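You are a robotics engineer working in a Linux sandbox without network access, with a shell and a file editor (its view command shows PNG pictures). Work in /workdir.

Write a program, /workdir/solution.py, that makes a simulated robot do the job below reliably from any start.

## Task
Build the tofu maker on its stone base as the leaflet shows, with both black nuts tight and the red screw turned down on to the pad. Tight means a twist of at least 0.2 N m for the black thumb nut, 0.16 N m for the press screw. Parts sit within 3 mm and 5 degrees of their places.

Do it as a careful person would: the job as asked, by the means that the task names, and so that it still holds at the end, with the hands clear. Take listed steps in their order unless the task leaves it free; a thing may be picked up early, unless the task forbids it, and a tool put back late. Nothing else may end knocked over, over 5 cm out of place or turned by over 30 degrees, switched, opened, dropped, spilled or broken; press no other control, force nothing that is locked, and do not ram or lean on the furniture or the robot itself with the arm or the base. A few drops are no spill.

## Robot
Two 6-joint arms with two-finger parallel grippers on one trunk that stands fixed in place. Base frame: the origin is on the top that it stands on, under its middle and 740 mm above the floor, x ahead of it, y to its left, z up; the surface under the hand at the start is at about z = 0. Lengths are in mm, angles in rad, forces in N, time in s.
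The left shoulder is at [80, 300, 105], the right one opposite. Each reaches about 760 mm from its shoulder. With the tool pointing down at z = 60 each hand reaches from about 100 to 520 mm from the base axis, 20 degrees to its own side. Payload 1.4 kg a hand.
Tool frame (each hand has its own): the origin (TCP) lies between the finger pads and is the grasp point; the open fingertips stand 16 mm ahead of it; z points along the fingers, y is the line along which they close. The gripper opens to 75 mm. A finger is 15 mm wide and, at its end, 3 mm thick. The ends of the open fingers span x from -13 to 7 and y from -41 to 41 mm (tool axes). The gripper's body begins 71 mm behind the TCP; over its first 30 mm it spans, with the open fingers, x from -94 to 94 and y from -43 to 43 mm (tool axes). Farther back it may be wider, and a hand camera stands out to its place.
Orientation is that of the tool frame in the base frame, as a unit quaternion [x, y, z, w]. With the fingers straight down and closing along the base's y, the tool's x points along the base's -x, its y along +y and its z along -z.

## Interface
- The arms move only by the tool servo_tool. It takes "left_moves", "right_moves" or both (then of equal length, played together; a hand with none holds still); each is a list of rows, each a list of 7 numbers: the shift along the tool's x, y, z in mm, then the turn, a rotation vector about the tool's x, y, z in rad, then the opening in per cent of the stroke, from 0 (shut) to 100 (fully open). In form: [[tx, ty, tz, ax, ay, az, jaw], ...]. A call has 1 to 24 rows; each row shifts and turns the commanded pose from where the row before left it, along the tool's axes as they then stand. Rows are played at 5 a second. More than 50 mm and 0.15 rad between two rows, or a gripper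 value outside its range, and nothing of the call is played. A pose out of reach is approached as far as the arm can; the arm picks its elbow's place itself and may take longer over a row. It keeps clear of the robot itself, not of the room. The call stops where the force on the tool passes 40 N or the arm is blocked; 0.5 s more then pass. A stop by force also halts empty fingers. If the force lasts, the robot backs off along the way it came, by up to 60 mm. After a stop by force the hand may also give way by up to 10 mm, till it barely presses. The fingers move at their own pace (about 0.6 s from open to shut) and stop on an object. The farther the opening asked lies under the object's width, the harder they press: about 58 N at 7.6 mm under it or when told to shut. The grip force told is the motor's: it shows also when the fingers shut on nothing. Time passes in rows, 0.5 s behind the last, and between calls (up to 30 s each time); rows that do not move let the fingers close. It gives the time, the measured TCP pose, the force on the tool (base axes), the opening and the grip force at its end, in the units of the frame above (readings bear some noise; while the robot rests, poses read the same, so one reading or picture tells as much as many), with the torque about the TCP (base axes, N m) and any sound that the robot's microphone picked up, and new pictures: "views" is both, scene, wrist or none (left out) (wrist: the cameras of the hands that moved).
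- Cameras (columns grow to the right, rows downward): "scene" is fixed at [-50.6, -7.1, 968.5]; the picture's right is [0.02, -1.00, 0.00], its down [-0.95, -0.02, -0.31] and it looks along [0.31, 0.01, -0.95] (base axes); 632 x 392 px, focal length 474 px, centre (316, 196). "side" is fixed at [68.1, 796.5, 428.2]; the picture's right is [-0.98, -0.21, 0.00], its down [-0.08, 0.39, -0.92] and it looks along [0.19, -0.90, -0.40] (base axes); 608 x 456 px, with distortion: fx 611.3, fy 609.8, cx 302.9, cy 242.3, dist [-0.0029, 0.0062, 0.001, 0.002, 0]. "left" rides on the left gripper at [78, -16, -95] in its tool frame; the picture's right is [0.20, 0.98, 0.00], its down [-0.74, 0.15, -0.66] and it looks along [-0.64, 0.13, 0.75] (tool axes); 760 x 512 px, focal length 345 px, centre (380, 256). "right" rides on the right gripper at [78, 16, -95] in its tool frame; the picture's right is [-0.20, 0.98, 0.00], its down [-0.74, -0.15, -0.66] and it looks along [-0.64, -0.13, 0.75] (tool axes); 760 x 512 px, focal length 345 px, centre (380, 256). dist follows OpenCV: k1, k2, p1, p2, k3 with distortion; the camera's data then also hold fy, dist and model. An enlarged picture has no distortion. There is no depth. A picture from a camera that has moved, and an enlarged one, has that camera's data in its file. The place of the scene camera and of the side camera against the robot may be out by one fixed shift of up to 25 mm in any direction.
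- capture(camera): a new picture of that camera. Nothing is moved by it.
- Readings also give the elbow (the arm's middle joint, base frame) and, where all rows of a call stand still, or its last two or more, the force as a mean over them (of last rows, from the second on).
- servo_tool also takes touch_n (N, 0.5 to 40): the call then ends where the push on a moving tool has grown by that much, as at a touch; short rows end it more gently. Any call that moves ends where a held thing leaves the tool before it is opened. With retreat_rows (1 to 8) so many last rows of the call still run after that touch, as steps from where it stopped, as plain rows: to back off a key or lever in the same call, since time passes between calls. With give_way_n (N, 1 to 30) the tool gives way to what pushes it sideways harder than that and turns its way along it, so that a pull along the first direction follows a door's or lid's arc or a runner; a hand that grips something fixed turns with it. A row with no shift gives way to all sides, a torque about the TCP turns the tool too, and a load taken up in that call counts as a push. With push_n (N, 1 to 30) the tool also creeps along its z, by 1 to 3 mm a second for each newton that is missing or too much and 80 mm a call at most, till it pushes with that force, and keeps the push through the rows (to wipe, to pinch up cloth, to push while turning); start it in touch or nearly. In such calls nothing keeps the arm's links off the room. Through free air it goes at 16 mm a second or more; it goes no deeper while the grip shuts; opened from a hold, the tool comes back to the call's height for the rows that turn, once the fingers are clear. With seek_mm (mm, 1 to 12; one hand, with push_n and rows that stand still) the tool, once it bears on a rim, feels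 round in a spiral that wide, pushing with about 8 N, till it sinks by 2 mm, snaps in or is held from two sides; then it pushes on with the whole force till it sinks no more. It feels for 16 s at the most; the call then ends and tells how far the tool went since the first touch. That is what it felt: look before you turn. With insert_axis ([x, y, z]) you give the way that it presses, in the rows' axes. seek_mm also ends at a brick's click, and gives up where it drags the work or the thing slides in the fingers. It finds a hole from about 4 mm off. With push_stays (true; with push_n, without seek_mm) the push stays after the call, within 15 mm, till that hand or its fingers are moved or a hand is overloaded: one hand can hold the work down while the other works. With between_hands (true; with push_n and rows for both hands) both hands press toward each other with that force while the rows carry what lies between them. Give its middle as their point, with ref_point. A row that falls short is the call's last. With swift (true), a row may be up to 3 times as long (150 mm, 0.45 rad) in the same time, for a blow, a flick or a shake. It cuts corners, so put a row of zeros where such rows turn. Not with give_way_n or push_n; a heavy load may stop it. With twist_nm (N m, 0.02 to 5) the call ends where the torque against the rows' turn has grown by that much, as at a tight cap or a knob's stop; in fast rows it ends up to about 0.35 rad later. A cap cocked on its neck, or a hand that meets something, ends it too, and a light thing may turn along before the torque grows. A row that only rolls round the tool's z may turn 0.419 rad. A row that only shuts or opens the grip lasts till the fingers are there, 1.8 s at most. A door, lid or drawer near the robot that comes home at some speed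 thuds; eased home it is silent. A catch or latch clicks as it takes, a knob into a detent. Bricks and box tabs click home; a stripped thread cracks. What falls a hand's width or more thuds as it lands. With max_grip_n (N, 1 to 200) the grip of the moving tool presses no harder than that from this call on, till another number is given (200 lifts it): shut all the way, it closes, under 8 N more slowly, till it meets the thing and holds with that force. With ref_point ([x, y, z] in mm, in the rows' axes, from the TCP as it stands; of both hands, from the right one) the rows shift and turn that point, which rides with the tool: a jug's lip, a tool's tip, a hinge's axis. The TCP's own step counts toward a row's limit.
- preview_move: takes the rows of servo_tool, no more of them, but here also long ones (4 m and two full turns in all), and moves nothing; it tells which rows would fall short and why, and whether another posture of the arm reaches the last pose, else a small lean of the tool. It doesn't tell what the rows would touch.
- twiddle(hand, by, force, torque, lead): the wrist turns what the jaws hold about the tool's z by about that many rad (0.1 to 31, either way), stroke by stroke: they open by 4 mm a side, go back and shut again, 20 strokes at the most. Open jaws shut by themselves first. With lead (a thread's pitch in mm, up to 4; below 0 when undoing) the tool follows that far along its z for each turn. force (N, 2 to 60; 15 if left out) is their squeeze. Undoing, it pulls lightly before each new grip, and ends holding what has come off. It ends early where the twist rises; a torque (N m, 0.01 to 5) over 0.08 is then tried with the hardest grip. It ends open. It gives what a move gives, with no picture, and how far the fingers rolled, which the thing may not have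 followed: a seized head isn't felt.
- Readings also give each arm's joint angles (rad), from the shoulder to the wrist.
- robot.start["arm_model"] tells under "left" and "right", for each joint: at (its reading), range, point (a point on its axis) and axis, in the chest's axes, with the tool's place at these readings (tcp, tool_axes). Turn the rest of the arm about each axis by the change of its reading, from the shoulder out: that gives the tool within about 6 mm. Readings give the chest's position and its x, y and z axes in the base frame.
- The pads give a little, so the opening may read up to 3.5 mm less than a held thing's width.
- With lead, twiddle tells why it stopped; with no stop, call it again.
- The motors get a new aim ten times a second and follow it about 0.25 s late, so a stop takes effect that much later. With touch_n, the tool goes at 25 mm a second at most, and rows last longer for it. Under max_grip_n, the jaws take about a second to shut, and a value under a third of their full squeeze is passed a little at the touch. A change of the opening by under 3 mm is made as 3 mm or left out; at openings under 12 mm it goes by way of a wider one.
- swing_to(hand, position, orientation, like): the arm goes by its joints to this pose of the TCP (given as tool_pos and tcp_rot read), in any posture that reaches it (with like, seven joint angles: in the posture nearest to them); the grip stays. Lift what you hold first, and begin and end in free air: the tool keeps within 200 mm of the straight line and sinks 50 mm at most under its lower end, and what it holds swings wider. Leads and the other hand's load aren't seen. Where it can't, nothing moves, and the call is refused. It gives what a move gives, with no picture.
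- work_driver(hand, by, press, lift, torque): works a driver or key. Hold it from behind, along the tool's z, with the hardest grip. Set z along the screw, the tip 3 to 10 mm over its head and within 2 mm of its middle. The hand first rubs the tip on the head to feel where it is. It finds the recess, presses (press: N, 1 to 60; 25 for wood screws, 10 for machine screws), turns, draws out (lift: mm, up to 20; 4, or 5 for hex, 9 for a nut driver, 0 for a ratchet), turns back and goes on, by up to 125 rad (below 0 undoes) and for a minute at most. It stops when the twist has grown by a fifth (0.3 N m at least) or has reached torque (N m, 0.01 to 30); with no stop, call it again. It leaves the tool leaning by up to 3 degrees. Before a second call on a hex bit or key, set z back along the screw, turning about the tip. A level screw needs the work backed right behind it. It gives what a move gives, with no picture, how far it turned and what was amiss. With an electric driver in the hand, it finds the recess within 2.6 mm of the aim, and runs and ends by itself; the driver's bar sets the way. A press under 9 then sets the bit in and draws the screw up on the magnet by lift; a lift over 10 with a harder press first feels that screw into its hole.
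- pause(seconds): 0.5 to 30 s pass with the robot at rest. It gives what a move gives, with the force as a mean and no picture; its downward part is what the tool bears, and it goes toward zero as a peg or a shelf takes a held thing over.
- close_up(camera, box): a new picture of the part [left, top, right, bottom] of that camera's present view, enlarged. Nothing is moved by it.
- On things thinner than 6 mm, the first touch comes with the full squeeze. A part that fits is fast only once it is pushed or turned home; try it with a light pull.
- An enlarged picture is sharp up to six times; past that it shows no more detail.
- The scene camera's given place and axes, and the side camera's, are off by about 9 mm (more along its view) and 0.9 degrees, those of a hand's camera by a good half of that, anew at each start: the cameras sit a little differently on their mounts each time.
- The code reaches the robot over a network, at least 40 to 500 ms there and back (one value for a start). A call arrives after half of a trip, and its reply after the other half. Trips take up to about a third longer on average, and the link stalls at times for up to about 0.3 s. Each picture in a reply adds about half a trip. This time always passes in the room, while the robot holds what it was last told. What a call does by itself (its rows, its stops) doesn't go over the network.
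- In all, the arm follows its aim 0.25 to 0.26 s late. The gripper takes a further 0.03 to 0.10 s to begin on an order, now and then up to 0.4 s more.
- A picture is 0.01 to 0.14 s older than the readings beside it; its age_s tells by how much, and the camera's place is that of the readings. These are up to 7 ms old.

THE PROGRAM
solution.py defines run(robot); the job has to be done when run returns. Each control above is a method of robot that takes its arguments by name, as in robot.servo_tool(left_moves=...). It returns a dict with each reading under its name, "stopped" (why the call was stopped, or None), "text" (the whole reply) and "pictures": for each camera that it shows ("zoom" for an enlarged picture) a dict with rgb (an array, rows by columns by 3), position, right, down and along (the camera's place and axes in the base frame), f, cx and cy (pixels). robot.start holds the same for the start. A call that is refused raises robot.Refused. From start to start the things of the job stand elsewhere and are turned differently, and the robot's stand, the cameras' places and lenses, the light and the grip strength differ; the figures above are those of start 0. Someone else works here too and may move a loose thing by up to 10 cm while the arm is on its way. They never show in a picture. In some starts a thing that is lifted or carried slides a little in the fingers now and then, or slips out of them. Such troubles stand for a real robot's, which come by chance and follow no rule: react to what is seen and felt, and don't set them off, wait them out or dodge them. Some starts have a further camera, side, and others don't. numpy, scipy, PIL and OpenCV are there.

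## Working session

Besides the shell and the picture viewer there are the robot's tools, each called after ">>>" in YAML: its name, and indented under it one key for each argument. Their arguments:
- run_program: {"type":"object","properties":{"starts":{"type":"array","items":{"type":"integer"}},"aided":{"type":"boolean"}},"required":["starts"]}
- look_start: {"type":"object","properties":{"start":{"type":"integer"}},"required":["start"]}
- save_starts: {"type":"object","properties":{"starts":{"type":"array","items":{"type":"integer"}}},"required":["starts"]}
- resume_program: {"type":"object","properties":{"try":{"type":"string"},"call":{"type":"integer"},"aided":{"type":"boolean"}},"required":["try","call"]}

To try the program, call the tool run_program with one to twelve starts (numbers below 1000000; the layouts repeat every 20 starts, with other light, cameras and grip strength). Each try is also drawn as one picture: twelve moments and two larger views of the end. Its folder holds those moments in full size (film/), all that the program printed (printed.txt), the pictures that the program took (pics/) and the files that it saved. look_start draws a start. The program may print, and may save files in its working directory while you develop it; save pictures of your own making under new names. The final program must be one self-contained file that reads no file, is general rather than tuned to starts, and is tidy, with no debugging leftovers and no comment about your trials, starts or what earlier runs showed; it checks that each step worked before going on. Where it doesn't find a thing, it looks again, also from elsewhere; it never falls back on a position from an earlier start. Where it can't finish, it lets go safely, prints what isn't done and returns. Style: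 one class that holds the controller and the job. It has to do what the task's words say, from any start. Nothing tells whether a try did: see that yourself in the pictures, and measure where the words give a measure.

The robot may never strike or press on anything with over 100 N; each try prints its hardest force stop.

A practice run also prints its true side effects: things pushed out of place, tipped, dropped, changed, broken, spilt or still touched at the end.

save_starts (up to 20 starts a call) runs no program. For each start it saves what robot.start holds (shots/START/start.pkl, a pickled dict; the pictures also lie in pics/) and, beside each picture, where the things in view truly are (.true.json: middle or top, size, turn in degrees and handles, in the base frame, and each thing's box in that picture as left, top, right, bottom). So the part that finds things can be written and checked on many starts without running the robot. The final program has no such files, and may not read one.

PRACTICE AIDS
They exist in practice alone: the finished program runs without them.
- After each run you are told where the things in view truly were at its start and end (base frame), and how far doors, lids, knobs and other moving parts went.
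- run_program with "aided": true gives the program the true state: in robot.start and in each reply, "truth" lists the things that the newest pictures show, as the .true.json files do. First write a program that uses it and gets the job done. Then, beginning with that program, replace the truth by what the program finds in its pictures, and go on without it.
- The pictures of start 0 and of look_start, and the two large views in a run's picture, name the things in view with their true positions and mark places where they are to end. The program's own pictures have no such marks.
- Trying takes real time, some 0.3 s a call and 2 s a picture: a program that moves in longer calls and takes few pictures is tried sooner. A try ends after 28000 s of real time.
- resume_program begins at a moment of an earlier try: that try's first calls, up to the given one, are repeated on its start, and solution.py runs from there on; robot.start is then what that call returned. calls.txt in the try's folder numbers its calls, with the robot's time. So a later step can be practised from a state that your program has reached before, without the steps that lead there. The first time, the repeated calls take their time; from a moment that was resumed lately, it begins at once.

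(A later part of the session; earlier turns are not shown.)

```bash
cd /workdir && cat src/d_fit.py src/e_arm.py
```

```text
# ---------------------------------------------------------------- fitting shapes to pictures

def new_frame(local, parent=None, shape=None, margin=0.0):
    """A rigid frame; its shape hides what lies within the margin (mm) round it."""
    return SimpleNamespace(local=local, parent=parent, shape=shape, margin=margin)


def chain(frame):
    return [] if frame is None else chain(frame.parent) + [frame]


def world(frame):
    return frame.local if frame.parent is None else world(frame.parent) @ frame.local


def camera_pose(picture):
    axes = np.c_[picture["right"], picture["down"], picture["along"]]
    return pose(picture["position"], Rotation.from_matrix(axes).as_matrix())


def new_view(picture, frame):
    rgb = np.ascontiguousarray(picture["rgb"])
    f, cx, cy = picture["f"], picture["cx"] - 0.5, picture["cy"] - 0.5
    if "dist" in picture:
        lens = np.array([[f, 0, cx], [0, picture.get("fy", f), cy], [0, 0, 1]])
        rgb = cv2.undistort(rgb, lens, np.array(picture["dist"], float), None,
                            np.array([[f, 0, cx], [0, f, cy], [0, 0, 1]]))
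    smooth = cv2.GaussianBlur(rgb.astype(np.float32), (0, 0), 0.6)
    slopes = [cv2.Scharr(smooth, cv2.CV_32F, *way, scale=1 / 32) for way in ((1, 0), (0, 1))]
    return SimpleNamespace(rgb=rgb, smooth=smooth, slopes=slopes, f=f, centre=np.array([cx, cy]),
                           size=np.array(rgb.shape[1::-1]), frame=frame)


def project(view, points):
    """The pixels of points that are given in the camera's frame."""
    return view.centre + view.f * points[..., :2] / np.maximum(points[..., 2:], 1.0)


def pixels_of(view, points):
    return project(view, apply(inverse(world(view.frame)), points))


def sample(image, pixels):
    flat = pixels.reshape(len(pixels), -1, 2).astype(np.float32)
    values = cv2.remap(image, flat, None, cv2.INTER_LINEAR, borderMode=cv2.BORDER_REPLICATE)
    return values.reshape(pixels.shape[:-1] + image.shape[2:])


def hidden(points, eye, blockers, own=None):
    """Which of the points (world frame) lie behind a solid as seen from the eye."""
    out = np.zeros(len(points), bool)
    for body in blockers:
        back = inverse(world(body))
        start = apply(back, points)
        ray = apply(back, eye) - start
        squared = dot(ray, ray)
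        grown = -0.3 if body is own else body.margin - 0.3
        for planes, (centre, size) in zip(body.shape.solids, body.shape.balls):
            nearest = start + ray * np.clip(dot(centre - start, ray) / squared, 0, 1)[:, None] - centre
            near = np.flatnonzero(~out & (dot(nearest, nearest) < (size + 2 * abs(grown)) ** 2))
            if len(near):
                height = start[near] @ planes[:, :3].T + planes[:, 3] - grown
                rate = ray[near] @ planes[:, :3].T
                crossing = -height / np.where(np.abs(rate) < 1e-9, 1e-9, rate)
                enters = np.where(rate <= -1e-9, crossing, 0).max(1)
                leaves = np.where(rate > -1e-9, crossing, 1).min(1)
                out[near] = np.maximum(enters, 0) < np.minimum(leaves, 1)
    return out


def outline(view, body, blockers):
    """The edge pieces of a body that a view should show, and how they lie in it."""
    s = body.shape
    T, camera = world(body), world(view.frame)
    toward = unit(apply(inverse(T), camera[:3, 3]) - s.point)
    front_a, front_b = dot(s.face_a, toward), dot(s.face_b, toward)
    middle = unit(s.face_a + s.face_b)
    across = unit(cross(s.tangent, toward))
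    tube = s.kind == TUBE
    crease = ~tube & (front_a > 0) & (front_b > 0)
    limb = tube | (s.kind == CONVEX) & ((front_a > 0) != (front_b > 0))
    across *= np.where(tube, middle[:, 0], np.where(dot(across, middle) < 0, -1, 1))[:, None]
    inset = np.where(tube, 0, s.radius / (1 + dot(s.face_a, s.face_b)))[:, None] * (s.face_a + s.face_b)
    local = s.point - inset + s.radius[:, None] * np.where(crease[:, None], middle, across)
    to_camera = inverse(camera) @ T
    points = apply(to_camera, local)
    pixel = project(view, points)
    run = project(view, points + s.tangent @ to_camera[:3, :3].T * 0.1) - pixel
    length = np.linalg.norm(run, axis=1) * 10 * s.length
    keep = np.flatnonzero((crease | limb) & (points[:, 2] > 15) & (length > 0.5)
                          & (pixel > 3).all(1) & (pixel < view.size - 4).all(1))
    surface = np.where(tube[:, None], local, s.point)
    keep = keep[~hidden(apply(T, surface[keep]), camera[:3, 3], blockers, body)]
    along = unit(run[keep])
    normal = along[:, ::-1] * [1, -1]
    outward = project(view, points[keep] + across[keep] @ to_camera[:3, :3].T * 0.1) - pixel[keep]
    normal *= np.where(dot(normal, outward) < 0, -1, 1)[:, None]
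    blur_mm = np.where(crease, 0.15 + 0.5 * s.radius, 0.12)[keep]
    return SimpleNamespace(view=view, body=body, index=keep, local=local[keep], pixel=pixel[keep], along=along,
                           normal=normal, length=length[keep], limb=limb[keep],
                           sigma=np.hypot(0.3, blur_mm * view.f / points[keep, 2]),
                           weight=(s.weight * np.where(crease, 0.5, 1) * np.minimum(length / 5, 1))[keep])


def find_edges(seen, reach):
    """Adds to each piece the strongest image edges within reach along its normal."""
    steps = np.arange(-reach - 1, reach + 2, dtype=float)
    sideways = np.array([-0.36, -0.12, 0.12, 0.36]) * np.minimum(seen.length, 14)[:, None]
    spots = (seen.pixel[:, None, None] + steps[:, None, None] * seen.normal[:, None, None]
             + sideways[:, None, :, None] * seen.along[:, None, None])
    gx, gy = (sample(slope, spots).mean(2) for slope in seen.view.slopes)
    level = sample(seen.view.smooth, spots[:, :, 1]).mean(2)
    nx, ny = seen.normal[:, 0, None, None], seen.normal[:, 1, None, None]
    rise, drift = gx * nx + gy * ny, gx * ny - gy * nx
    slope = np.sqrt(dot(rise, rise))
    strength = np.sqrt(np.maximum(slope ** 2 - 3 * dot(drift, drift), 0)) / (level + 40)
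    before, here, after = slope[:, :-2], slope[:, 1:-1], slope[:, 2:]
    strength = np.where((here > before) & (here >= after), strength[:, 1:-1], 0)
    offset = steps[1:-1] + np.clip(0.5 * (before - after) / np.minimum(before + after - 2 * here, -1e-6), -0.5, 0.5)
    best = np.argsort(-strength, axis=1)[:, :6]
    strength = np.take_along_axis(strength, best, 1)
    seen.offset = np.take_along_axis(offset, best, 1)
    seen.strength = strength ** 2 / (strength ** 2 + 0.07 ** 2) * (strength > 0.02)


def sensitivity(seen, frames, way=None):
    """How far each piece moves along its normal, or another way (px), for small motions of the frames."""
    way = seen.normal if way is None else np.broadcast_to(way, seen.normal.shape)
    camera = world(seen.view.frame)
    points = apply(world(seen.body), seen.local)
    local = apply(inverse(camera), points)
    pull = np.c_[way, -dot(way, local[:, :2]) / local[:, 2]] * (seen.view.f / local[:, 2:])
    pull = pull @ camera[:3, :3].T
    rows = np.zeros((len(points), 6 * len(frames)))
    body_chain, camera_chain = ({id(f) for f in chain(end)} for end in (seen.body, seen.view.frame))
    for i, frame in enumerate(frames):
        sign = (id(frame) in body_chain) - (id(frame) in camera_chain)
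        if sign:
            T = world(frame)
            rows[:, 6 * i:6 * i + 3] = sign * pull @ T[:3, :3]
            rows[:, 6 * i + 3:6 * i + 6] = sign * cross(points - T[:3, 3], pull) @ T[:3, :3]
    return rows


def look_for(views, bodies, blockers, reach):
    found = [outline(view, body, blockers) for view in views for body in bodies]
    found = [seen for seen in found if len(seen.index)]
    for seen in found:
        find_edges(seen, reach)
    return found


def support(found):
    """How much of the expected edge length lies on image edges: (share, amount)."""
    hits = total = 0.0
    for seen in found:
        close = np.exp(-0.5 * (seen.offset / (seen.sigma[:, None] + 0.5)) ** 2)
        hits += seen.weight @ (np.sqrt(seen.strength) * close).max(1)
        total += seen.weight.sum()
    return hits / max(total, 1e-6), hits


def fit(views, bodies, blockers, frames, prior, widest=10.0, homes=None):
    """Moves the frames so that the bodies' edges meet the pictures' edges; gives their new covariance."""
    homes = homes or [frame.local for frame in frames]
    hessian = prior_weight = np.linalg.inv(prior)
    play = None
    while play is None or play > 0.3:
        found = [seen for seen in (outline(view, body, blockers) for view in views for body in bodies) if len(seen.index)]
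        if not found:
            break
        rows = np.vstack([sensitivity(seen, frames) for seen in found])
        leeway = 1 + 2 * np.sqrt(dot(rows @ prior, rows))
        play = min(widest, np.percentile(leeway, 95)) if play is None else play * (0.7 if play > 3 else 0.5)
        for seen in found:
            find_edges(seen, int(2.5 * play) + 3)
        offset, strength, sigma, weight = (np.concatenate([getattr(seen, key) for seen in found])
                                           for key in ("offset", "strength", "sigma", "weight"))
        home = np.concatenate([between(frame.local, start) for frame, start in zip(frames, homes)])
        step, leeway = np.zeros(rows.shape[1]), np.minimum(leeway, play)
        for shrink in (1.0, 1.0, 0.85, 0.85, 0.7, 0.6):
            width = np.hypot(sigma + 0.2, leeway * shrink)[:, None]
            odds = strength * np.exp(-0.5 * ((offset - (rows @ step)[:, None]) / width) ** 2)
            total = odds.sum(1) + 1e-9
            trust = 0.15 * weight * total / (total + 0.1) / (sigma ** 2 + (0.25 * leeway) ** 2)
            hessian = rows.T @ (rows * trust[:, None]) + prior_weight
            step = np.linalg.solve(hessian, rows.T @ (trust * dot(odds, offset) / total) + prior_weight @ home)
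        for i, frame in enumerate(frames):
            frame.local = nudged(frame.local, step[6 * i:6 * i + 6])
    return np.linalg.inv(hessian)


def edge_distances(view):
    """For each of eight directions, how far each pixel lies from an image edge whose normal has that direction."""
    if not hasattr(view, "distances"):
        gx, gy = view.slopes
        channel = np.argmax(gx ** 2 + gy ** 2, axis=2)[..., None]
        gain = 1000 / (view.smooth.mean(2) + 40)
        gx, gy = (np.take_along_axis(slope, channel, 2)[..., 0] * gain for slope in (gx, gy))
        edges = cv2.Canny(gx.astype(np.int16), gy.astype(np.int16), 18, 40, L2gradient=True) > 0
        angle = np.arctan2(gy, gx)
        masks = [edges & (np.abs(wrap(angle - k * np.pi / 8, np.pi)) < 0.3) for k in range(8)]
        view.distances = np.array([cv2.distanceTransform((~mask).astype(np.uint8), cv2.DIST_L2, 3) for mask in masks])
    return view.distances


def likely_steps(view, bodies, blockers, frames, prior, draws, count=4):
    """A few motions of the frames, drawn from the prior and bred on, that bring the bodies' edges near image edges."""
    found = [seen for seen in (outline(view, body, blockers) for body in bodies) if len(seen.index)]
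    if not found:
        return []
    root = np.linalg.cholesky(prior)
    weight = np.concatenate([seen.weight / np.sqrt(seen.weight.sum()) for seen in found])
    chosen = draws.choice(len(weight), 300, p=weight / weight.sum())
    pixel, normal = (np.vstack([getattr(seen, key) for seen in found])[chosen] for key in ("pixel", "normal"))
    rates = [np.vstack([sensitivity(seen, frames, way) for seen in found])[chosen] @ root for way in np.eye(2)]
    direction = np.round(np.arctan2(normal[:, 1], normal[:, 0]) / (np.pi / 8)).astype(int) % 8
    flock = draws.normal(size=(4000, len(prior)))
    for width, jitter in ((8, 0.35), (5, 0.2), (3.5, 0.1), (2.5, 0.05), (2, 0)):
        nearness = np.exp(-edge_distances(view) / width)
        nearness -= np.array([cv2.blur(layer, (61, 61)) for layer in nearness])
        u, v = (np.clip(pixel[:, k] + flock @ rates[k].T + 0.5, 0, view.size[k] - 1).astype(int) for k in (0, 1))
        flock = flock[np.argsort(0.0005 * dot(flock, flock) - nearness[direction, v, u].mean(1))[:60]]
        if jitter:
            flock = np.repeat(flock, 40, axis=0) + jitter * draws.normal(size=(2400, len(prior)))
    picks = []
    for draw in flock:
        if len(picks) < count and all(np.hypot(*(rate @ (draw - other) for rate in rates)).mean() > 4 for other in picks):
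            picks.append(draw)
    return [root @ draw for draw in picks]


# ---------------------------------------------------------------- arm kinematics

JOINTS = [0, 1, 3, 4, 5, 6]
STROKE = 75.0
STIFFNESS = np.array([80, 80, 80, 40, 10, 10]) * 1000.0  # N mm a rad

# The terms of an arm's error: for each joint an offset, a backlash, a sag and a passing play, then how the tool and
# the arm's foot are set off. The readings are taken to be right about the TCP's place at the start.
OFFSET, BACKLASH, SAG, PLAY, TOOL, FOOT = (slice(6 * i, 6 * i + 6) for i in range(6))
ERROR_SIGMA = np.array([[0.6, 0.5, 0.6, 3.2, 2.0, 2.8], [0.08, 0.03, 0.03, 0.04, 0.08, 0.05],
                        [0.01, 0.3, 0.5, 0.6, 0.6, 0.1], [0.07, 0.06, 0.07, 0.1, 0.1, 0.1],
                        [40, 30, 40, 0.3, 0.3, 0.3], [50, 50, 50, 0.25, 0.25, 0.1]]).ravel() * DEG
ERROR_DRIFT = np.repeat([0.03, 0, 0.1, 0, 0.1, 0.3], 6) * ERROR_SIGMA


def new_linkage(start, hand):
    model = start["arm_model"][hand]
    chest = pose(start["chest position"], Rotation.from_matrix(np.array(start["chest axes"]).T).as_matrix())
    tool = pose(model["tcp"], Rotation.from_matrix(np.array(model["tool_axes"]).T).as_matrix())
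    return SimpleNamespace(at=np.array(model["at"])[JOINTS], range=np.array(model["range"])[JOINTS],
                           point=apply(chest, np.array(model["point"])[JOINTS]), tool=chest @ tool,
                           axis=unit(np.array(model["axis"])[JOINTS] @ chest[:3, :3].T))


def forward(linkage, angles):
    """The tool's pose, and a point and the direction of each joint's axis."""
    T, points, axes = np.eye(4), [], []
    for point, axis, change in zip(linkage.point, linkage.axis, angles - linkage.at):
        points.append(T[:3, :3] @ point + T[:3, 3])
        axes.append(T[:3, :3] @ axis)
        R = turn(axis * change)
        T = T @ pose(point - R @ point, R)
    return T @ linkage.tool, np.array(points), np.array(axes)


def gap(A, B):
    """The shift and the turn, along the base's axes, that lead from A to B."""
    return np.r_[B[:3, 3] - A[:3, 3], turn_vector(B[:3, :3] @ A[:3, :3].T)]


def jacobian(T, points, axes):
    return np.vstack([cross(axes, T[:3, 3] - points).T, axes.T])


def solve_joints(linkage, goal, angles):
    """The joint angles nearest to the given ones that reach the goal, or None."""
    scale = np.array([1, 1, 1, 200, 200, 200])
    for _ in range(25):
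        T, points, axes = forward(linkage, angles)
        miss = gap(T, goal) * scale
        if np.abs(miss).max() < 0.01:
            return angles
        J = jacobian(T, points, axes) * scale[:, None]
        step = np.linalg.solve(J.T @ J + 10 * np.eye(6), J.T @ miss)
        angles = angles + step * min(1, 0.5 / np.abs(step).max())
    return None


def hand_pose(place, heading, lean=0.0):
    """Fingers down, the hand camera looking toward the heading, the fingers leaning that way (both in rad)."""
    return pose(place, turn(Z * heading) @ turn(-Y * lean) @ np.diag([-1.0, 1, -1]))


def read_pose(reply, hand):
    return pose(reply[hand + "_tool_pos"], Rotation.from_quat(reply[hand + "_tcp_rot"]).as_matrix())


def read_joints(reply, hand):
    return np.array(reply[hand + "_joint angles"])[JOINTS]


def new_arm(start, hand):
    """Angles are as read, way is each joint's last direction, and a joint rests within band of its aim less droop."""
    tool = new_frame(read_pose(start, hand))
    error = np.zeros(len(ERROR_SIGMA))
    error[BACKLASH] = np.array([-0.1, 0, 0, -0.02, -0.07, -0.02]) * DEG
    return SimpleNamespace(
        hand=hand, linkage=new_linkage(start, hand), tool=tool, command=tool.local, error=error, foot=np.eye(4),
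        camera=new_frame(inverse(tool.local) @ camera_pose(start["pictures"][hand]), tool),
        fingers=[new_frame(np.eye(4), tool, FINGERS[side], 1.5) for side in (1, -1)],
        palm=new_frame(np.eye(4), tool, PALM, 2.0), lens=new_frame(np.eye(4), tool, LENSES[hand]),
        angles=read_joints(start, hand), way=np.zeros(6), droop=np.zeros(6), band=np.full(6, 0.45 * DEG),
        jaw=STROKE, opening=STROKE, force=np.zeros(3), torque=np.zeros(3), held=None)


def error_terms(arm, angles, way):
    """The matrix that turns an arm's error terms into joint angle errors."""
    T, points, axes = forward(arm.linkage, angles)
    load = dot(cross(apply(T, (-44, 0, -90)) - points, -Z), axes) / 300
    return np.hstack([np.eye(6), np.diag(way), np.diag(load), np.eye(6), np.zeros((6, 12))])


def foot_error(arm):
    """The motion, in the base frame, by which the whole arm is set off."""
    R = turn(arm.error[FOOT][3:])
    home, bent = (forward(arm.linkage, arm.linkage.at + way * arm.error[OFFSET])[0][:3, 3] for way in (0, 1))
    return pose(home + arm.error[FOOT][:3] - R @ bent, R)


def set_error(arm, error):
    arm.error = error
    arm.foot = foot_error(arm)
    arm.tool.local = true_pose(arm, arm.angles, arm.way)


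def true_pose(arm, angles, way=np.zeros(6)):
    """Where the tool truly is at these readings."""
    bent = forward(arm.linkage, angles + error_terms(arm, angles, way) @ arm.error)[0]
    return nudged(arm.foot @ bent, arm.error[TOOL])


def error_effect(arm):
    """How the tool's true pose, along its own axes, changes with the arm's error terms."""
    terms = error_terms(arm, arm.angles, arm.way)
    now, home = forward(arm.linkage, arm.angles + terms @ arm.error), forward(arm.linkage, arm.linkage.at + arm.error[OFFSET])
    effect = jacobian(*now) @ terms
    effect[:3, OFFSET] -= jacobian(*home)[:3]
    effect[:, FOOT] = np.eye(6)
    effect[:3, FOOT][:, 3:] = cross(np.eye(3), now[0][:3, 3] - home[0][:3, 3]).T
    effect = np.kron(np.eye(2), arm.tool.local[:3, :3].T) @ effect
    effect[:, TOOL] = np.eye(6)
    return effect


def angles_for(arm, goal, near=None, margin=1.5 * DEG):
    """The readings at which the tool is truly at the goal, or None if that is out of the joints' range."""
    if near is None:
        offset = goal[:3, 3] - arm.linkage.point[0]
        bearing = np.arctan2(offset[1], offset[0])
        twist = wrap(np.arctan2(-goal[1, 0], -goal[0, 0]) - bearing)
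        senses = np.sign(arm.linkage.axis[[0, 5], 2])
        near = np.array([bearing * senses[0], 0.4, 1.5, 1.0, np.pi / 2, twist * senses[1]])
    angles = solve_joints(arm.linkage, inverse(arm.foot) @ goal @ inverse(nudged(np.eye(4), arm.error[TOOL])), near)
    if angles is None:
        return None
    angles = angles - error_terms(arm, angles - arm.error[OFFSET], np.zeros(6)) @ arm.error
    return angles if joint_room(arm, angles) > margin else None


def joint_room(arm, angles):
    return min((angles - arm.linkage.range[:, 0]).min(), (arm.linkage.range[:, 1] - angles).min())


def path_through(arm, poses, near):
    """The readings for each of a row of poses, or None if one is out of reach."""
    path = [near]
    for goal in poses:
        path.append(angles_for(arm, goal, path[-1]))
        if path[-1] is None:
            return None


def straight(start, goal, step=15.0):
    """Poses along the straight way to the goal."""
    way = gap(start, goal)
    count = int(max(np.linalg.norm(way[:3]), 150 * np.linalg.norm(way[3:])) / step) + 1
    return [pose(start[:3, 3] + way[:3] * s, turn(way[3:] * s) @ start[:3, :3]) for s in np.arange(1, count + 1) / count]


def paced(arm, path, pace):
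    """The path at one entry a row: pace mm a row at the most, easing in and out."""
    poses = [forward(arm.linkage, angles)[0] for angles in path]
    steps = np.array([gap(a, b) for a, b in zip(poses, poses[1:])])
    rows = np.maximum(np.linalg.norm(steps[:, :3], axis=1) / pace, np.linalg.norm(steps[:, 3:], axis=1) / 0.12)
    run = np.r_[0, np.cumsum(rows + 1e-6)]
    rates = np.ones(int(np.ceil(run[-1])) + (2 if run[-1] > 1.5 else 0))
    if len(rates) > 3:
        rates[0], rates[-2:] = 0.45, (0.6, 0.25)
    marks = np.cumsum(rates) / rates.sum() * run[-1]
    return np.column_stack([np.interp(marks, run, column) for column in np.asarray(path).T])


def strain(arm, point, force, torque=(0, 0, 0)):
    """How far the joints' aims must lie beyond the joints for the hand to press with a force (N) and a torque (N mm)."""
    _, points, axes = forward(arm.linkage, arm.angles)
    return dot(cross(point - points, force) + torque, axes) / STIFFNESS


def aims_for(arm, path):
    """The joint aims that make the joints follow the path in spite of friction and backlash."""
    aim = solve_joints(arm.linkage, arm.command, arm.angles)
    lag = np.clip(aim - arm.angles - arm.droop, -2 * arm.band, 2 * arm.band)
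    before, way, aims = arm.angles + arm.error[BACKLASH] * arm.way, arm.way.copy(), []
    for angles in path:
        step = angles - before
        moving = np.abs(step) > 0.02 * DEG
        way = np.where(moving, np.sign(step), way)
        firm = np.clip(0.7 + np.abs(angles - arm.angles) / (2 * DEG), 0, 1) * arm.band
        lag = np.where(moving, way * np.where(firm < arm.band, np.maximum(lag * way, firm), firm), lag)
        before = np.where(moving, angles, before)
        aims.append(angles - arm.error[BACKLASH] * way + arm.droop + lag)
    return aims
```

```bash
cd /workdir && cat src/g_core.py
```

```text
# ---------------------------------------------------------------- the controller and the job

EVERY_WAY = range(0, 360, 15)


def holding(width, height, entry, spins=(0, 180), leans=(0, 10, 20), shifts=(0,), free_at=0, gape=14):
    """How a part is held: its width, the TCP's height in it, how high over its place it first meets something, the
    turns that it looks the same after, the hand's leans and shifts along it, how high over its place it is let go,
    and how far the fingers open for that."""
    return SimpleNamespace(**locals())


HOLDS = {"plate": holding(60, 19.5, 9, leans=(0, 10, 20, 30), shifts=(0, -3)),
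         "long wall": holding(12, 56, 12),
         "short wall": holding(12, 60, 60, leans=(5, 10, 15), free_at=20, gape=6),
         "board": holding(22, 32, 12),
         "pad": holding(28, 20, 8, EVERY_WAY),
         "beam": holding(30, 20, 34, leans=(15, 20, 25, 30), shifts=(0, -30)),
         "nut": holding(25.5, 21, 14, EVERY_WAY, (28,), (-5,)),
         "screw": holding(39, 68, 34, range(0, 360, 60), (30,), (-3,))}

SEEN = 0.42
ON_TABLE = spread(0.15, 0.15, 0.02, 0.02, 0.02, 0.08)
IN_HAND = spread(0.4, 0.1, 0.4, 0.15, 0.6, 0.15)


class Trouble(Exception):
    """A step cannot be finished."""


class TofuBuilder:
    def __init__(self, robot):
        self.robot = robot
        self.cov = np.zeros((0, 0))
        self.draws = np.random.default_rng(0)
        self.things = []
        self.obstacles = []
        self.arms = [new_arm(robot.start, hand) for hand in ("left", "right")]
        self.left, self.right = self.arms
        for arm in self.arms:
            self.enrol(arm, np.diag(ERROR_SIGMA ** 2))
        self.scene = new_frame(camera_pose(robot.start["pictures"]["scene"]))
        self.enrol(self.scene, spread(11, 11, 15, 0.7, 0.7, 0.7))
        self.note(robot.start)

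    # ------------------------------------------------------------ what is believed
    # One Kalman filter holds the arms' errors, the scene camera's pose and the poses of all things.

    def enrol(self, owner, cov):
        owner.block = slice(len(self.cov), len(self.cov) + len(cov))
        self.cov = block_diag(self.cov, cov)

    def loosen(self, owner, cov):
        self.cov[owner.block, owner.block] += cov

    def add_thing(self, kind, place, cov):
        thing = new_frame(place, None, SHAPES[kind], 0.5)
        thing.kind, thing.placed, thing.share = kind, False, 0.0
        self.enrol(thing, cov)
        self.things.append(thing)
        return thing

    def relocate(self, thing, place, cov, parent=None):
        """Starts a thing's estimate afresh."""
        thing.local, thing.parent = place, parent
        self.cov[thing.block, :] = self.cov[:, thing.block] = 0
        self.loosen(thing, cov)

    def note(self, reply):
        """Takes in the readings of a reply."""
        for arm in self.arms:
            read = read_joints(reply, arm.hand)
            angles = solve_joints(arm.linkage, read_pose(reply, arm.hand), read)
            angles = read if angles is None else angles
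            change = angles - arm.angles
            arm.angles, arm.way = angles, np.clip(arm.way + change / (0.12 * DEG), -1, 1)
            kept = np.ones(len(arm.error))
            kept[PLAY] = np.exp(-np.abs(change) / (2 * DEG) - 0.15 * (np.abs(change).max() > 1e-5))
            self.cov[arm.block, :] *= kept[:, None]
            self.cov[:, arm.block] *= kept
            self.loosen(arm, np.diag((1 - kept ** 2) * ERROR_SIGMA ** 2 + np.abs(change).max() * ERROR_DRIFT ** 2))
            set_error(arm, arm.error * kept)
            arm.opening = reply[arm.hand + "_opening"]
            arm.force, arm.torque = (np.array(reply[arm.hand + key]) for key in ("_wrist_force", "_ft_torque"))
            for finger, side in zip(arm.fingers, (1, -1)):
                finger.local = pose(Y * side * arm.opening / 2)

    def blockers(self):
        return self.things + [part for arm in self.arms for part in arm.fingers + [arm.palm]]

    def effect_on(self, frames):
        """How the frames' poses change with the filter's state."""
        effect = np.zeros((6 * len(frames), len(self.cov)))
        for i, frame in enumerate(frames):
            arm = next((arm for arm in self.arms if arm.tool is frame), None)
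            effect[6 * i:6 * i + 6, (arm or frame).block] = error_effect(arm) if arm else np.eye(6)
        return effect

    def match(self, views, bodies, eye, start, search=0.0):
        """The best fit of bodies to views from a start; with search, also from that many sigmas off. Changes nothing."""
        frames, blockers = [eye] + bodies, self.blockers()
        homes = [frame.local for frame in frames]
        effect = self.effect_on(frames)
        prior = effect @ self.cov @ effect.T + 1e-10 * np.eye(len(effect))
        best = None
        others = likely_steps(views[0], bodies, blockers, frames, prior * search ** 2, self.draws) if search else []
        for start in [start] + others:
            for frame, home, step in zip(frames, homes, np.resize(start, (len(frames), 6))):
                frame.local = nudged(home, step)
            cov = fit(views, bodies, blockers, frames, prior, 4 if start.any() else 10, homes)
            shares, amounts = np.array([support(look_for(views, [body], blockers, 3)) for body in bodies]).T
            moved = np.concatenate([between(home, frame.local) for home, frame in zip(homes, frames)])
            merit = np.sqrt(amounts) @ np.maximum(shares - 0.3, 0) - 0.02 * moved @ np.linalg.solve(prior, moved)
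            if best is None or merit > best.merit:
                best = SimpleNamespace(merit=merit, shares=shares, amounts=amounts, moved=moved, cov=cov,
                                       prior=prior, effect=effect)
        for frame, home in zip(frames, homes):
            frame.local = home
        return best

    def observe(self, views):
        """Fits the things to one camera's views and updates the belief; gives the things that are where expected."""
        blockers, eye = self.blockers(), views[0].frame.parent or views[0].frame
        lying = [thing for thing in self.things if thing.parent is None]
        bodies = [thing for thing in lying if sum(outline(view, thing, blockers).weight.sum() for view in views) > 4]
        for thing in lying:
            thing.share = 0.0
            self.loosen(thing, ON_TABLE)
        if not bodies:
            return []
        found = self.match(views, bodies, eye, np.zeros(6))
        unsure = np.sqrt(np.diag(found.prior)[3:6]).max() > 1 * DEG
        if unsure or np.average(found.shares, weights=found.amounts + 1e-6) < 0.55:
            found = self.match(views, bodies, eye, found.moved, 1.2 if unsure else 2.5)
        while True:
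            for body, share in zip(bodies, found.shares):
                body.share = share
            if found.shares.min() >= SEEN:
                break
            keep = found.shares >= min(SEEN, found.shares.min() + 0.15)
            bodies = [body for body, kept in zip(bodies, keep) if kept]
            if not bodies:
                return []
            found = self.match(views, bodies, eye, found.moved.reshape(-1, 6)[np.r_[True, keep]])
        gain = np.linalg.solve(found.prior, found.effect @ self.cov).T
        self.cov += gain @ (found.cov - found.prior) @ gain.T
        self.cov = (self.cov + self.cov.T) / 2
        self.correct(gain @ found.moved)
        return bodies

    def track(self, arm):
        """Fits what a hand holds to its newest picture; searches farther where it has slid in the fingers."""
        thing, views, blockers = arm.held, [arm.view], self.blockers()
        home = thing.local

        def trial(slide, prior):
            thing.local = nudged(np.eye(4), slide) @ home
            cov = fit(views, [thing], blockers, [thing], prior)
            return support(look_for(views, [thing], blockers, 3))[0], thing.local, cov

        best = trial(np.zeros(6), thing.slack + carried(IN_HAND, home))
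        if best[0] < thing.usual - 0.08:
            slid = max((trial(np.array([x, 0, z, 0, tip * DEG, 0]), carried(spread(3, 0.5, 3, 1, 4, 1), home))
                        for x in (-7, 0, 7) for z in (-6, 0, 6, 12) for tip in (-10, 0, 10)), key=lambda t: t[0])
            best = slid if slid[0] > best[0] + 0.04 else best
        thing.share, thing.local, thing.slack = best if best[0] >= SEEN else (best[0], home, thing.slack)
        thing.usual += 0.5 * (max(thing.share, 0.6) - thing.usual)

    def correct(self, step):
        for frame in self.things + [self.scene]:
            frame.local = nudged(frame.local, step[frame.block])
        for arm in self.arms:
            set_error(arm, arm.error + step[arm.block])

    def calibrate(self, arm, pictures):
        """Finds how the hand camera sits on its mount, from the open fingers in its pictures."""
        views = [new_view(picture, arm.camera) for picture in pictures]
        mount, prior = arm.camera.local, spread(4, 4, 8, 0.35, 0.35, 0.35)
        trials = []
        for shift in [np.zeros(3)] + [way * axis for axis in np.diag([5.0, 5, 10]) for way in (1, -1)]:
            arm.camera.local = nudged(mount, np.r_[shift, 0, 0, 0])
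            fit(views, arm.fingers, [], [arm.camera], prior, 12, [mount])
            trials.append((support(look_for(views, arm.fingers, [], 3))[0], arm.camera.local))
        share, arm.camera.local = max(trials, key=lambda trial: trial[0])
        return share

    # ------------------------------------------------------------ moving

    def play(self, arm, aims, jaws=None, rest=0, look=False, **options):
        """Sends joint aims to the robot as rows, then rest rows that stand still; gives the last reply."""
        jaws = [arm.jaw] * len(aims) if jaws is None else jaws
        poses = [arm.command] + [forward(arm.linkage, aim)[0] for aim in aims]
        poses += poses[-1:] * rest
        jaws = list(jaws) + [jaws[-1] if len(jaws) else arm.jaw] * rest
        rows = [[*map(float, between(a, b)), float(np.clip(100 * jaw / STROKE, 0, 100))]
                for a, b, jaw in zip(poses, poses[1:], jaws)]
        for first in range(0, len(rows), 24):
            last = min(first + 24, len(rows))
            views = {"views": "wrist"} if look and last == len(rows) else {}
            reply = self.robot.servo_tool(**{arm.hand + "_moves": rows[first:last]}, **views, **options)
            arm.command, arm.jaw = poses[last], jaws[last - 1]
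            self.note(reply)
            if reply["stopped"] or "approached as far as" in reply["text"]:
                arm.command = read_pose(reply, arm.hand)
                arm.stopped = reply["stopped"] or "out of reach"
                return reply
        arm.stopped = None
        if look:
            arm.view = new_view(reply["pictures"][arm.hand], arm.camera)
            if arm.held:
                self.track(arm)
            arm.seen = self.observe([arm.view])
        return reply

    def follow(self, arm, path, pace=30.0, look=False, free=True, **options):
        """Moves along a path of joint readings. In free air, learns how far the joints rest from their aims."""
        start = arm.angles
        aims = aims_for(arm, paced(arm, path, pace))
        reply = self.play(arm, aims, rest=1 if look else 0, look=look, **options)
        if free and not arm.stopped:
            sure = (np.abs(arm.angles - start) > 0.4 * DEG) & (np.abs(path[-1] - path[-2]) > 0.05 * DEG)
            way = np.sign(path[-1] - path[-2])
            surprise = np.where(sure, aims[-1] - arm.angles - arm.droop - arm.band * way, 0)
            arm.droop += 0.4 * surprise
            arm.band = np.clip(arm.band + 0.12 * surprise * way, 0.15 * DEG, 0.9 * DEG)
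        return reply

    def glide(self, arm, goal, pace=20.0, **options):
        """Moves the tool straight to a true pose."""
        path = path_through(arm, straight(arm.tool.local, goal), arm.angles)
        if path is None:
            raise Trouble("a pose is out of the %s arm's reach" % arm.hand)
        return self.follow(arm, path, pace, **options)

    def look(self, arm):
        return self.play(arm, [], rest=1, look=True)

    def set_jaw(self, arm, opening, rest=1, **options):
        arm.jaw = opening
        return self.play(arm, [], rest=1 + rest, **options)

    # ------------------------------------------------------------ keeping clear

    def clearance(self, arm, angles, opening, skip=(), load=None, limit=30.0):
        """How near hand, wrist and load (a shape and its pose in the tool) come to anything, up to the limit."""
        T = true_pose(arm, angles)
        parts = [(finger.shape, T @ pose(Y * side * opening / 2)) for finger, side in zip(arm.fingers, (1, -1))]
        parts += [(PALM, T), (arm.lens.shape, T)] + ([(load[0], T @ load[1])] if load else [])
        joints = apply(arm.foot, forward(arm.linkage, angles)[1])
        limbs = np.vstack([np.linspace(joints[2], joints[3], 7), joints[4:]])
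        for shape, place in parts[2:]:
            limit = min(limit, apply(place, shape.skin)[:, 2].min())
        for body in self.things + self.obstacles:
            if body.parent is None and not any(body is other for other in skip):
                limit = distance_to(body.shape, apply(inverse(body.local), limbs), limit + 45) - 45
                for shape, place in parts:
                    limit = distance_between(body.shape, body.local, shape, place, limit)
        return limit

    def lifted(self, arm, place, height, near):
        """The readings with the tool straight above a pose, leaning outward no more than it has to."""
        outward = unit((place[:3, 3] - arm.linkage.point[0]) * (1, 1, 0))
        for lean in np.arange(0, 60, 4) * DEG:
            goal = pose((*place[:2, 3], height), turn(cross(outward, Z) * lean) @ place[:3, :3])
            angles = angles_for(arm, goal, near, 3 * DEG)
            if angles is not None:
                return angles
        return None

    def rise(self, arm, angles, height):
        """The path straight up from a posture."""
        place, path = true_pose(arm, angles), [angles]
        for level in np.arange(height, place[2, 3] + 5, -20.0)[::-1]:
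            path.append(self.lifted(arm, place, level, path[-1]))
            if path[-1] is None:
                return None
        return path

    def route(self, arm, goal):
        """Legs of a clear way to the goal readings: up, across and down, as low as can be."""
        load = arm.held and (arm.held.shape, arm.held.local)
        opening = max(arm.opening, arm.jaw)
        ends = [true_pose(arm, angles)[2, 3] for angles in (arm.angles, goal)]
        best = (-np.inf, None)
        for height in [0] + list(np.arange(max(ends), 340, 25.0)):
            up, down = self.rise(arm, arm.angles, height), self.rise(arm, goal, height)
            if up and down:
                count = int(np.abs(down[-1] - up[-1]).max() / (2.5 * DEG)) + 2
                across = list(np.linspace(up[-1], down[-1], count))
                least = 18.0
                for angles in across[::-1]:
                    least = self.clearance(arm, angles, opening, (), load, least)
                    if least < best[0] + 1:
                        break
                if least >= best[0] + 1:
                    best = (least, [leg for leg in (up, across, down[::-1]) if len(leg) > 1])
                if least >= 17:
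                    break
        if best[0] < 6:
            raise Trouble("the %s arm finds no clear way" % arm.hand)
        return best[1]

    def travel(self, arm, goal, look=False):
        """Goes to a true pose by a clear way."""
        angles = angles_for(arm, goal)
        if angles is None:
            raise Trouble("a pose is out of the %s arm's reach" % arm.hand)
        legs = self.route(arm, angles)
        for leg in legs:
            self.follow(arm, np.array([arm.angles] + leg[1:]), 25.0 if arm.held else 35.0, look and leg is legs[-1])
            if arm.stopped:
                raise Trouble("the %s arm was stopped on its way: %s" % (arm.hand, arm.stopped))
```

```bash
cd /workdir && cat src/h_handle.py
```

```text
    # ------------------------------------------------------------ picking and placing

    def room_for(self, arm, tool, opening, skip, rises):
        """The clearance and the joints' room with the tool at a pose and at heights above it; None if out of reach."""
        least, room, angles = 12.0, np.inf, None
        for rise in rises:
            angles = angles_for(arm, shifted(tool, Z * rise), angles, 2.5 * DEG)
            if angles is None:
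                return None
            room = min(room, joint_room(arm, angles))
        for rise in rises:
            angles = angles_for(arm, shifted(tool, Z * rise), angles)
            least = self.clearance(arm, angles, opening, skip, None, least)
        return least, room

    def plan_hold(self, arm, thing, place, goal, final=True):
        """The best way for an arm to take a thing at one pose and set it at another, or None."""
        spec = HOLDS[thing.kind]
        wide, narrow = min(STROKE, spec.width + 18), min(STROKE, spec.width + (spec.gape - 2 if final else 12))
        lowest, highest = (spec.free_at + 4, spec.entry + 8) if final else (4, 25)
        best = None
        for lean in spec.leans:
            for shift in spec.shifts:
                grip = hand_pose((shift, 0, spec.height), 0, lean * DEG)
                ends = []
                for where, opening, rises in ((place, wide, (4, 25, 50)), (goal, narrow, np.linspace(lowest, highest, 3))):
                    options = [(-np.inf, None)]
                    for spin in spec.spins:
                        turned = flat_pose(0, 0, 0, spin * DEG)
                        room = self.room_for(arm, where @ turned @ grip, opening, [thing], rises)
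                        if room and room[0] > 2:
                            options.append((-30 / room[0] - 15 * DEG / room[1], turned))
                    ends.append(max(options, key=lambda option: option[0]))
                merit = ends[0][0] + ends[1][0] - 0.05 * lean - 0.02 * abs(shift)
                if merit > (best.merit if best else -np.inf):
                    best = SimpleNamespace(merit=merit, grip=grip, take=ends[0][1], put=ends[1][1], wide=wide)
        return best

    def steer(self, arm, wanted, within, tries=5, pace=12.0):
        """Looks and corrects till the tool is near the pose that wanted() gives: within (level mm, upright mm, deg)."""
        for attempt in range(tries + 1):
            miss = gap(arm.tool.local, wanted())
            if (np.array([np.hypot(*miss[:2]), abs(miss[2]), np.linalg.norm(miss[3:]) / DEG]) < within).all():
                return True
            if attempt < tries:
                self.glide(arm, wanted(), pace, look=True)
        return False

    def pick(self, arm, thing, hold):
        """Takes a thing and lifts it; tells whether it is in the hand."""
        def over(rise):
            return lambda: shifted(thing.local @ hold.take @ hold.grip, Z * rise)

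        arm.jaw = hold.wide
        self.travel(arm, over(50)(), look=True)
        self.steer(arm, over(25), (3, 4, 2), 3)
        self.steer(arm, over(0), (2, 2, 1.5), 3)
        self.set_jaw(arm, 0, rest=2)
        slide = between(np.eye(4), inverse(arm.tool.local) @ thing.local @ hold.take @ hold.grip) * (1, 0, 1, 0, 1, 0)
        in_hand = nudged(np.eye(4), slide) @ inverse(hold.grip)
        self.relocate(thing, in_hand, ON_TABLE, arm.tool)
        thing.slack, thing.usual = carried(spread(1.2, 0.5, 1.2, 1, 2, 1), in_hand), 0.75
        arm.held = thing
        self.glide(arm, shifted(arm.tool.local, Z * 35), 10, look=True)
        return True

    def tool_for(self, arm, goal, rise=0.0):
        """The tool's pose that brings what it holds to a goal, or that far above it."""
        return shifted(goal @ inverse(arm.held.local), Z * rise)

    def relax(self, arm):
        """Takes the strain off the arm where it stands."""
        self.play(arm, [arm.angles + arm.droop], rest=1)

    def let_go(self, arm, gape=14.0, sink=0.0):
        """Opens the fingers, rises, and looks at what was set down; it may sink by so much as it comes free."""
        thing = arm.held
        self.relax(arm)
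        self.set_jaw(arm, min(STROKE, arm.opening + gape), rest=2)
        self.relocate(thing, shifted(world(thing), -Z * sink), spread(1.5, 1.5, 1.5, 1.5, 1.5, 1.5))
        arm.held = None
        self.glide(arm, true_pose(arm, self.lifted(arm, arm.tool.local, arm.tool.local[2, 3] + 35, arm.angles)), 10, look=True)

    def offset_from(self, arm, goal):
        return world(arm.held)[:3, 3] - goal[:3, 3]

    def sink(self, arm, goal, end):
        """Lowers what is held in short steps till it is that high over its goal or rests on something."""
        while True:
            height = self.offset_from(arm, goal)[2]
            self.glide(arm, self.tool_for(arm, goal, max(height - 7, end - 3)), 3, free=False)
            if not end + 0.5 < self.offset_from(arm, goal)[2] < height - 3:
                return

    def bear(self, arm, goal, shifts, load):
        """Aims what is held at level shifts from its goal, bearing down on whatever holds it up with a load (N)."""
        centre = self.tool_for(arm, goal, self.offset_from(arm, goal)[2])
        path = path_through(arm, [shifted(centre, np.r_[shift, 0]) for shift in shifts], arm.angles)
        if path is None:
            raise Trouble("a pose is out of the %s arm's reach" % arm.hand)
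        self.play(arm, aims_for(arm, path[1:] + strain(arm, world(arm.held)[:3, 3], -Z * load)))

    def work_in(self, arm, goal, home, widest=10.0):
        """Slides what is held round widening circles about its goal till it has sunk to the height home."""
        aim, level = np.split(self.offset_from(arm, goal()), [2])
        centre, radius, spots, angle = np.zeros(2), 4.0, [], np.arctan2(-aim[1], -aim[0]) - np.pi / 4
        while radius <= widest:
            angles = angle + np.arange(7) * np.pi / 12
            arc = centre + radius * np.c_[np.cos(angles), np.sin(angles)]
            arc += np.maximum(1 - np.arange(7) / 4, 0)[:, None] * (aim - arc[0])
            self.bear(arm, goal(), arc[1:], 3.0)
            aim, angle, offset = arc[-1], angles[-1], self.offset_from(arm, goal())
            log("   stir", radius, centre, aim, d6(gap(goal(), world(arm.held))), arm.force)
            spots.append(offset[:2])
            if offset[2] < home:
                return True
            if offset[2] < level - 8:
                centre, radius, spots, level = np.zeros(2), 3.0, [], offset[2]
            elif len(spots) == 4:
                centre, radius, spots = np.clip(centre - 1.3 * np.mean(spots, axis=0), -7, 7), radius + 1.5, []
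                self.look(arm)
        return False

    def lower(self, arm, goal):
        """Lowers what is held into the place that goal() gives; tells whether it got there."""
        spec = HOLDS[arm.held.kind]
        home = spec.free_at + (4 if spec.free_at else 1.7)
        self.travel(arm, self.tool_for(arm, goal(), spec.entry + 10), look=True)
        for _ in range(3):
            self.steer(arm, lambda: self.tool_for(arm, goal(), spec.entry + 4), (1.2, 2.5, 1), 3)
            self.sink(arm, goal(), spec.free_at)
            for _ in range(3):
                self.look(arm)
                log("   sunk", d6(gap(goal(), world(arm.held))), arm.force)
                if self.offset_from(arm, goal())[2] < home:
                    return True
                if not self.work_in(arm, goal, home):
                    break
            self.glide(arm, self.tool_for(arm, goal(), spec.entry + 10), 8, look=True)
        return False

    def stand_down(self, arm, goal):
        """Sets what is held on the table."""
        self.travel(arm, self.tool_for(arm, goal, 25), look=True)
        self.steer(arm, lambda: self.tool_for(arm, goal, 8), (4, 4, 1.2), 3)
        self.sink(arm, goal, -1)
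        self.let_go(arm)

    def park(self, arm):
        side = 1 if arm is self.left else -1
        goal = hand_pose((290, side * 370, 220), side * 10 * DEG, 22 * DEG)
        if np.linalg.norm(goal[:3, 3] - arm.tool.local[:3, 3]) > 30:
            self.travel(arm, goal)

    def plan_ferry(self, thing, goal):
        """A free spot on the table where the right hand can set a thing for the left hand, and the right hand's hold."""
        spots = []
        for x in np.arange(170, 361, 20.0):
            for y in np.arange(-140, 61, 20.0):
                for yaw in np.arange(0, 180, 30) * DEG if len(HOLDS[thing.kind].spins) == 2 else [0.0]:
                    spot, room = flat_pose(x, y, 0, yaw), 40.0
                    reach = max(np.hypot(x - 60, y - 300), np.hypot(x - 60, y + 300))
                    for body in self.things + self.obstacles:
                        if body is not thing:
                            room = distance_between(body.shape, world(body), thing.shape, spot, room)
                    if room > 12:
                        spots.append((reach + 2000 / room, spot))
        plans = []
        for cost, spot in sorted(spots, key=lambda entry: entry[0])[:150]:
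            taking = self.plan_hold(self.left, thing, spot, goal)
            bringing = taking and self.plan_hold(self.right, thing, thing.local, spot, False)
            if bringing:
                plans.append((taking.merit + bringing.merit - cost / 100, spot, bringing))
                if len(plans) == 8:
                    break
        if not plans:
            raise Trouble("there is no spot where both hands reach the " + thing.kind)
        return max(plans, key=lambda plan: plan[0])[1:]

    def fetch(self, thing, goal):
        """Gets a thing into the left hand, by way of the right one if need be; gives the hold."""
        hold = self.plan_hold(self.left, thing, thing.local, goal)
        if hold is None:
            spot, hold = self.plan_ferry(thing, goal)
            log("ferry", spot[:2, 3], yaw_of(spot) / DEG, hold.merit)
            self.park(self.left)
            self.pick(self.right, thing, hold)
            self.stand_down(self.right, spot @ hold.put)
            hold = self.plan_hold(self.left, thing, thing.local, goal)
        log("hold", thing.kind, hold.merit, hold.grip[:3, 3], np.arccos(-hold.grip[2, 2]) / DEG)
        self.park(self.right)
        self.pick(self.left, thing, hold)
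        return hold

    def set_in(self, kind, goal):
        """Fetches a part and sets it at the place that goal() gives."""
        thing = max(self.named(kind, False), key=lambda thing: thing.local[1, 3])
        hold = self.fetch(thing, goal())
        done = self.lower(self.left, lambda: goal() @ hold.put)
        if not done:
            raise Trouble("the %s does not go in" % kind)
        self.let_go(self.left, HOLDS[kind].gape, self.offset_from(self.left, goal())[2])
        thing.placed = True
        log("SET", kind, done, d6(gap(goal() @ hold.put, thing.local)))

    def named(self, kind, placed=None):
        return [thing for thing in self.things if thing.kind == kind and placed in (None, thing.placed)]

    # ------------------------------------------------------------ the job

    def on_base(self, x, y, z, yaw=0.0):
        return self.named("base")[0].local @ flat_pose(x, y, z, yaw)

    def over_base(self, thing, point=(0, 0, 0)):
        """Where a point of a thing lies in the base's frame."""
        return apply(inverse(self.on_base(0, 0, 0)) @ world(thing), point)

    def plate_place(self):
        return self.on_base(0, 0, SLAB_TOP)

    def long_wall_place(self, side):
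        """Midway between plate and rail, and in line with the other long wall."""
        others = [self.over_base(wall)[0] for wall in self.named("long wall", True)]
        plate = self.over_base(self.named("plate")[0])
        return self.on_base(np.clip(sum(others[:1]), -1, 1), side * LONG_WALL_Y + np.clip(plate[1], -1, 1) / 2, SLAB_TOP)

    def short_wall_place(self, end):
        """Across the notches of both long walls."""
        notches = [max((self.over_base(wall, (way * SHORT_WALL_X, 0, 45)) for way in (1, -1)), key=lambda p: end * p[0])
                   for wall in self.named("long wall")]
        middle, across = np.mean(notches, axis=0), notches[0] - notches[1]
        return self.on_base(*middle[:2], SLAB_TOP, np.arctan2(across[1], across[0]))

    def board_place(self):
        x, y = (np.mean([self.over_base(wall, Z * 55)[axis] for wall in self.named(kind)])
                for axis, kind in enumerate(("short wall", "long wall")))
        return self.on_base(x, y, SLAB_TOP + WALL_HEIGHT - 12)

    def pad_place(self):
        return self.on_base(*self.over_base(self.named("board")[0], Z * 32)[:2], SLAB_TOP + WALL_HEIGHT + 20)

    def beam_place(self):
        return self.on_base(0, 0, SHOULDER)
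```

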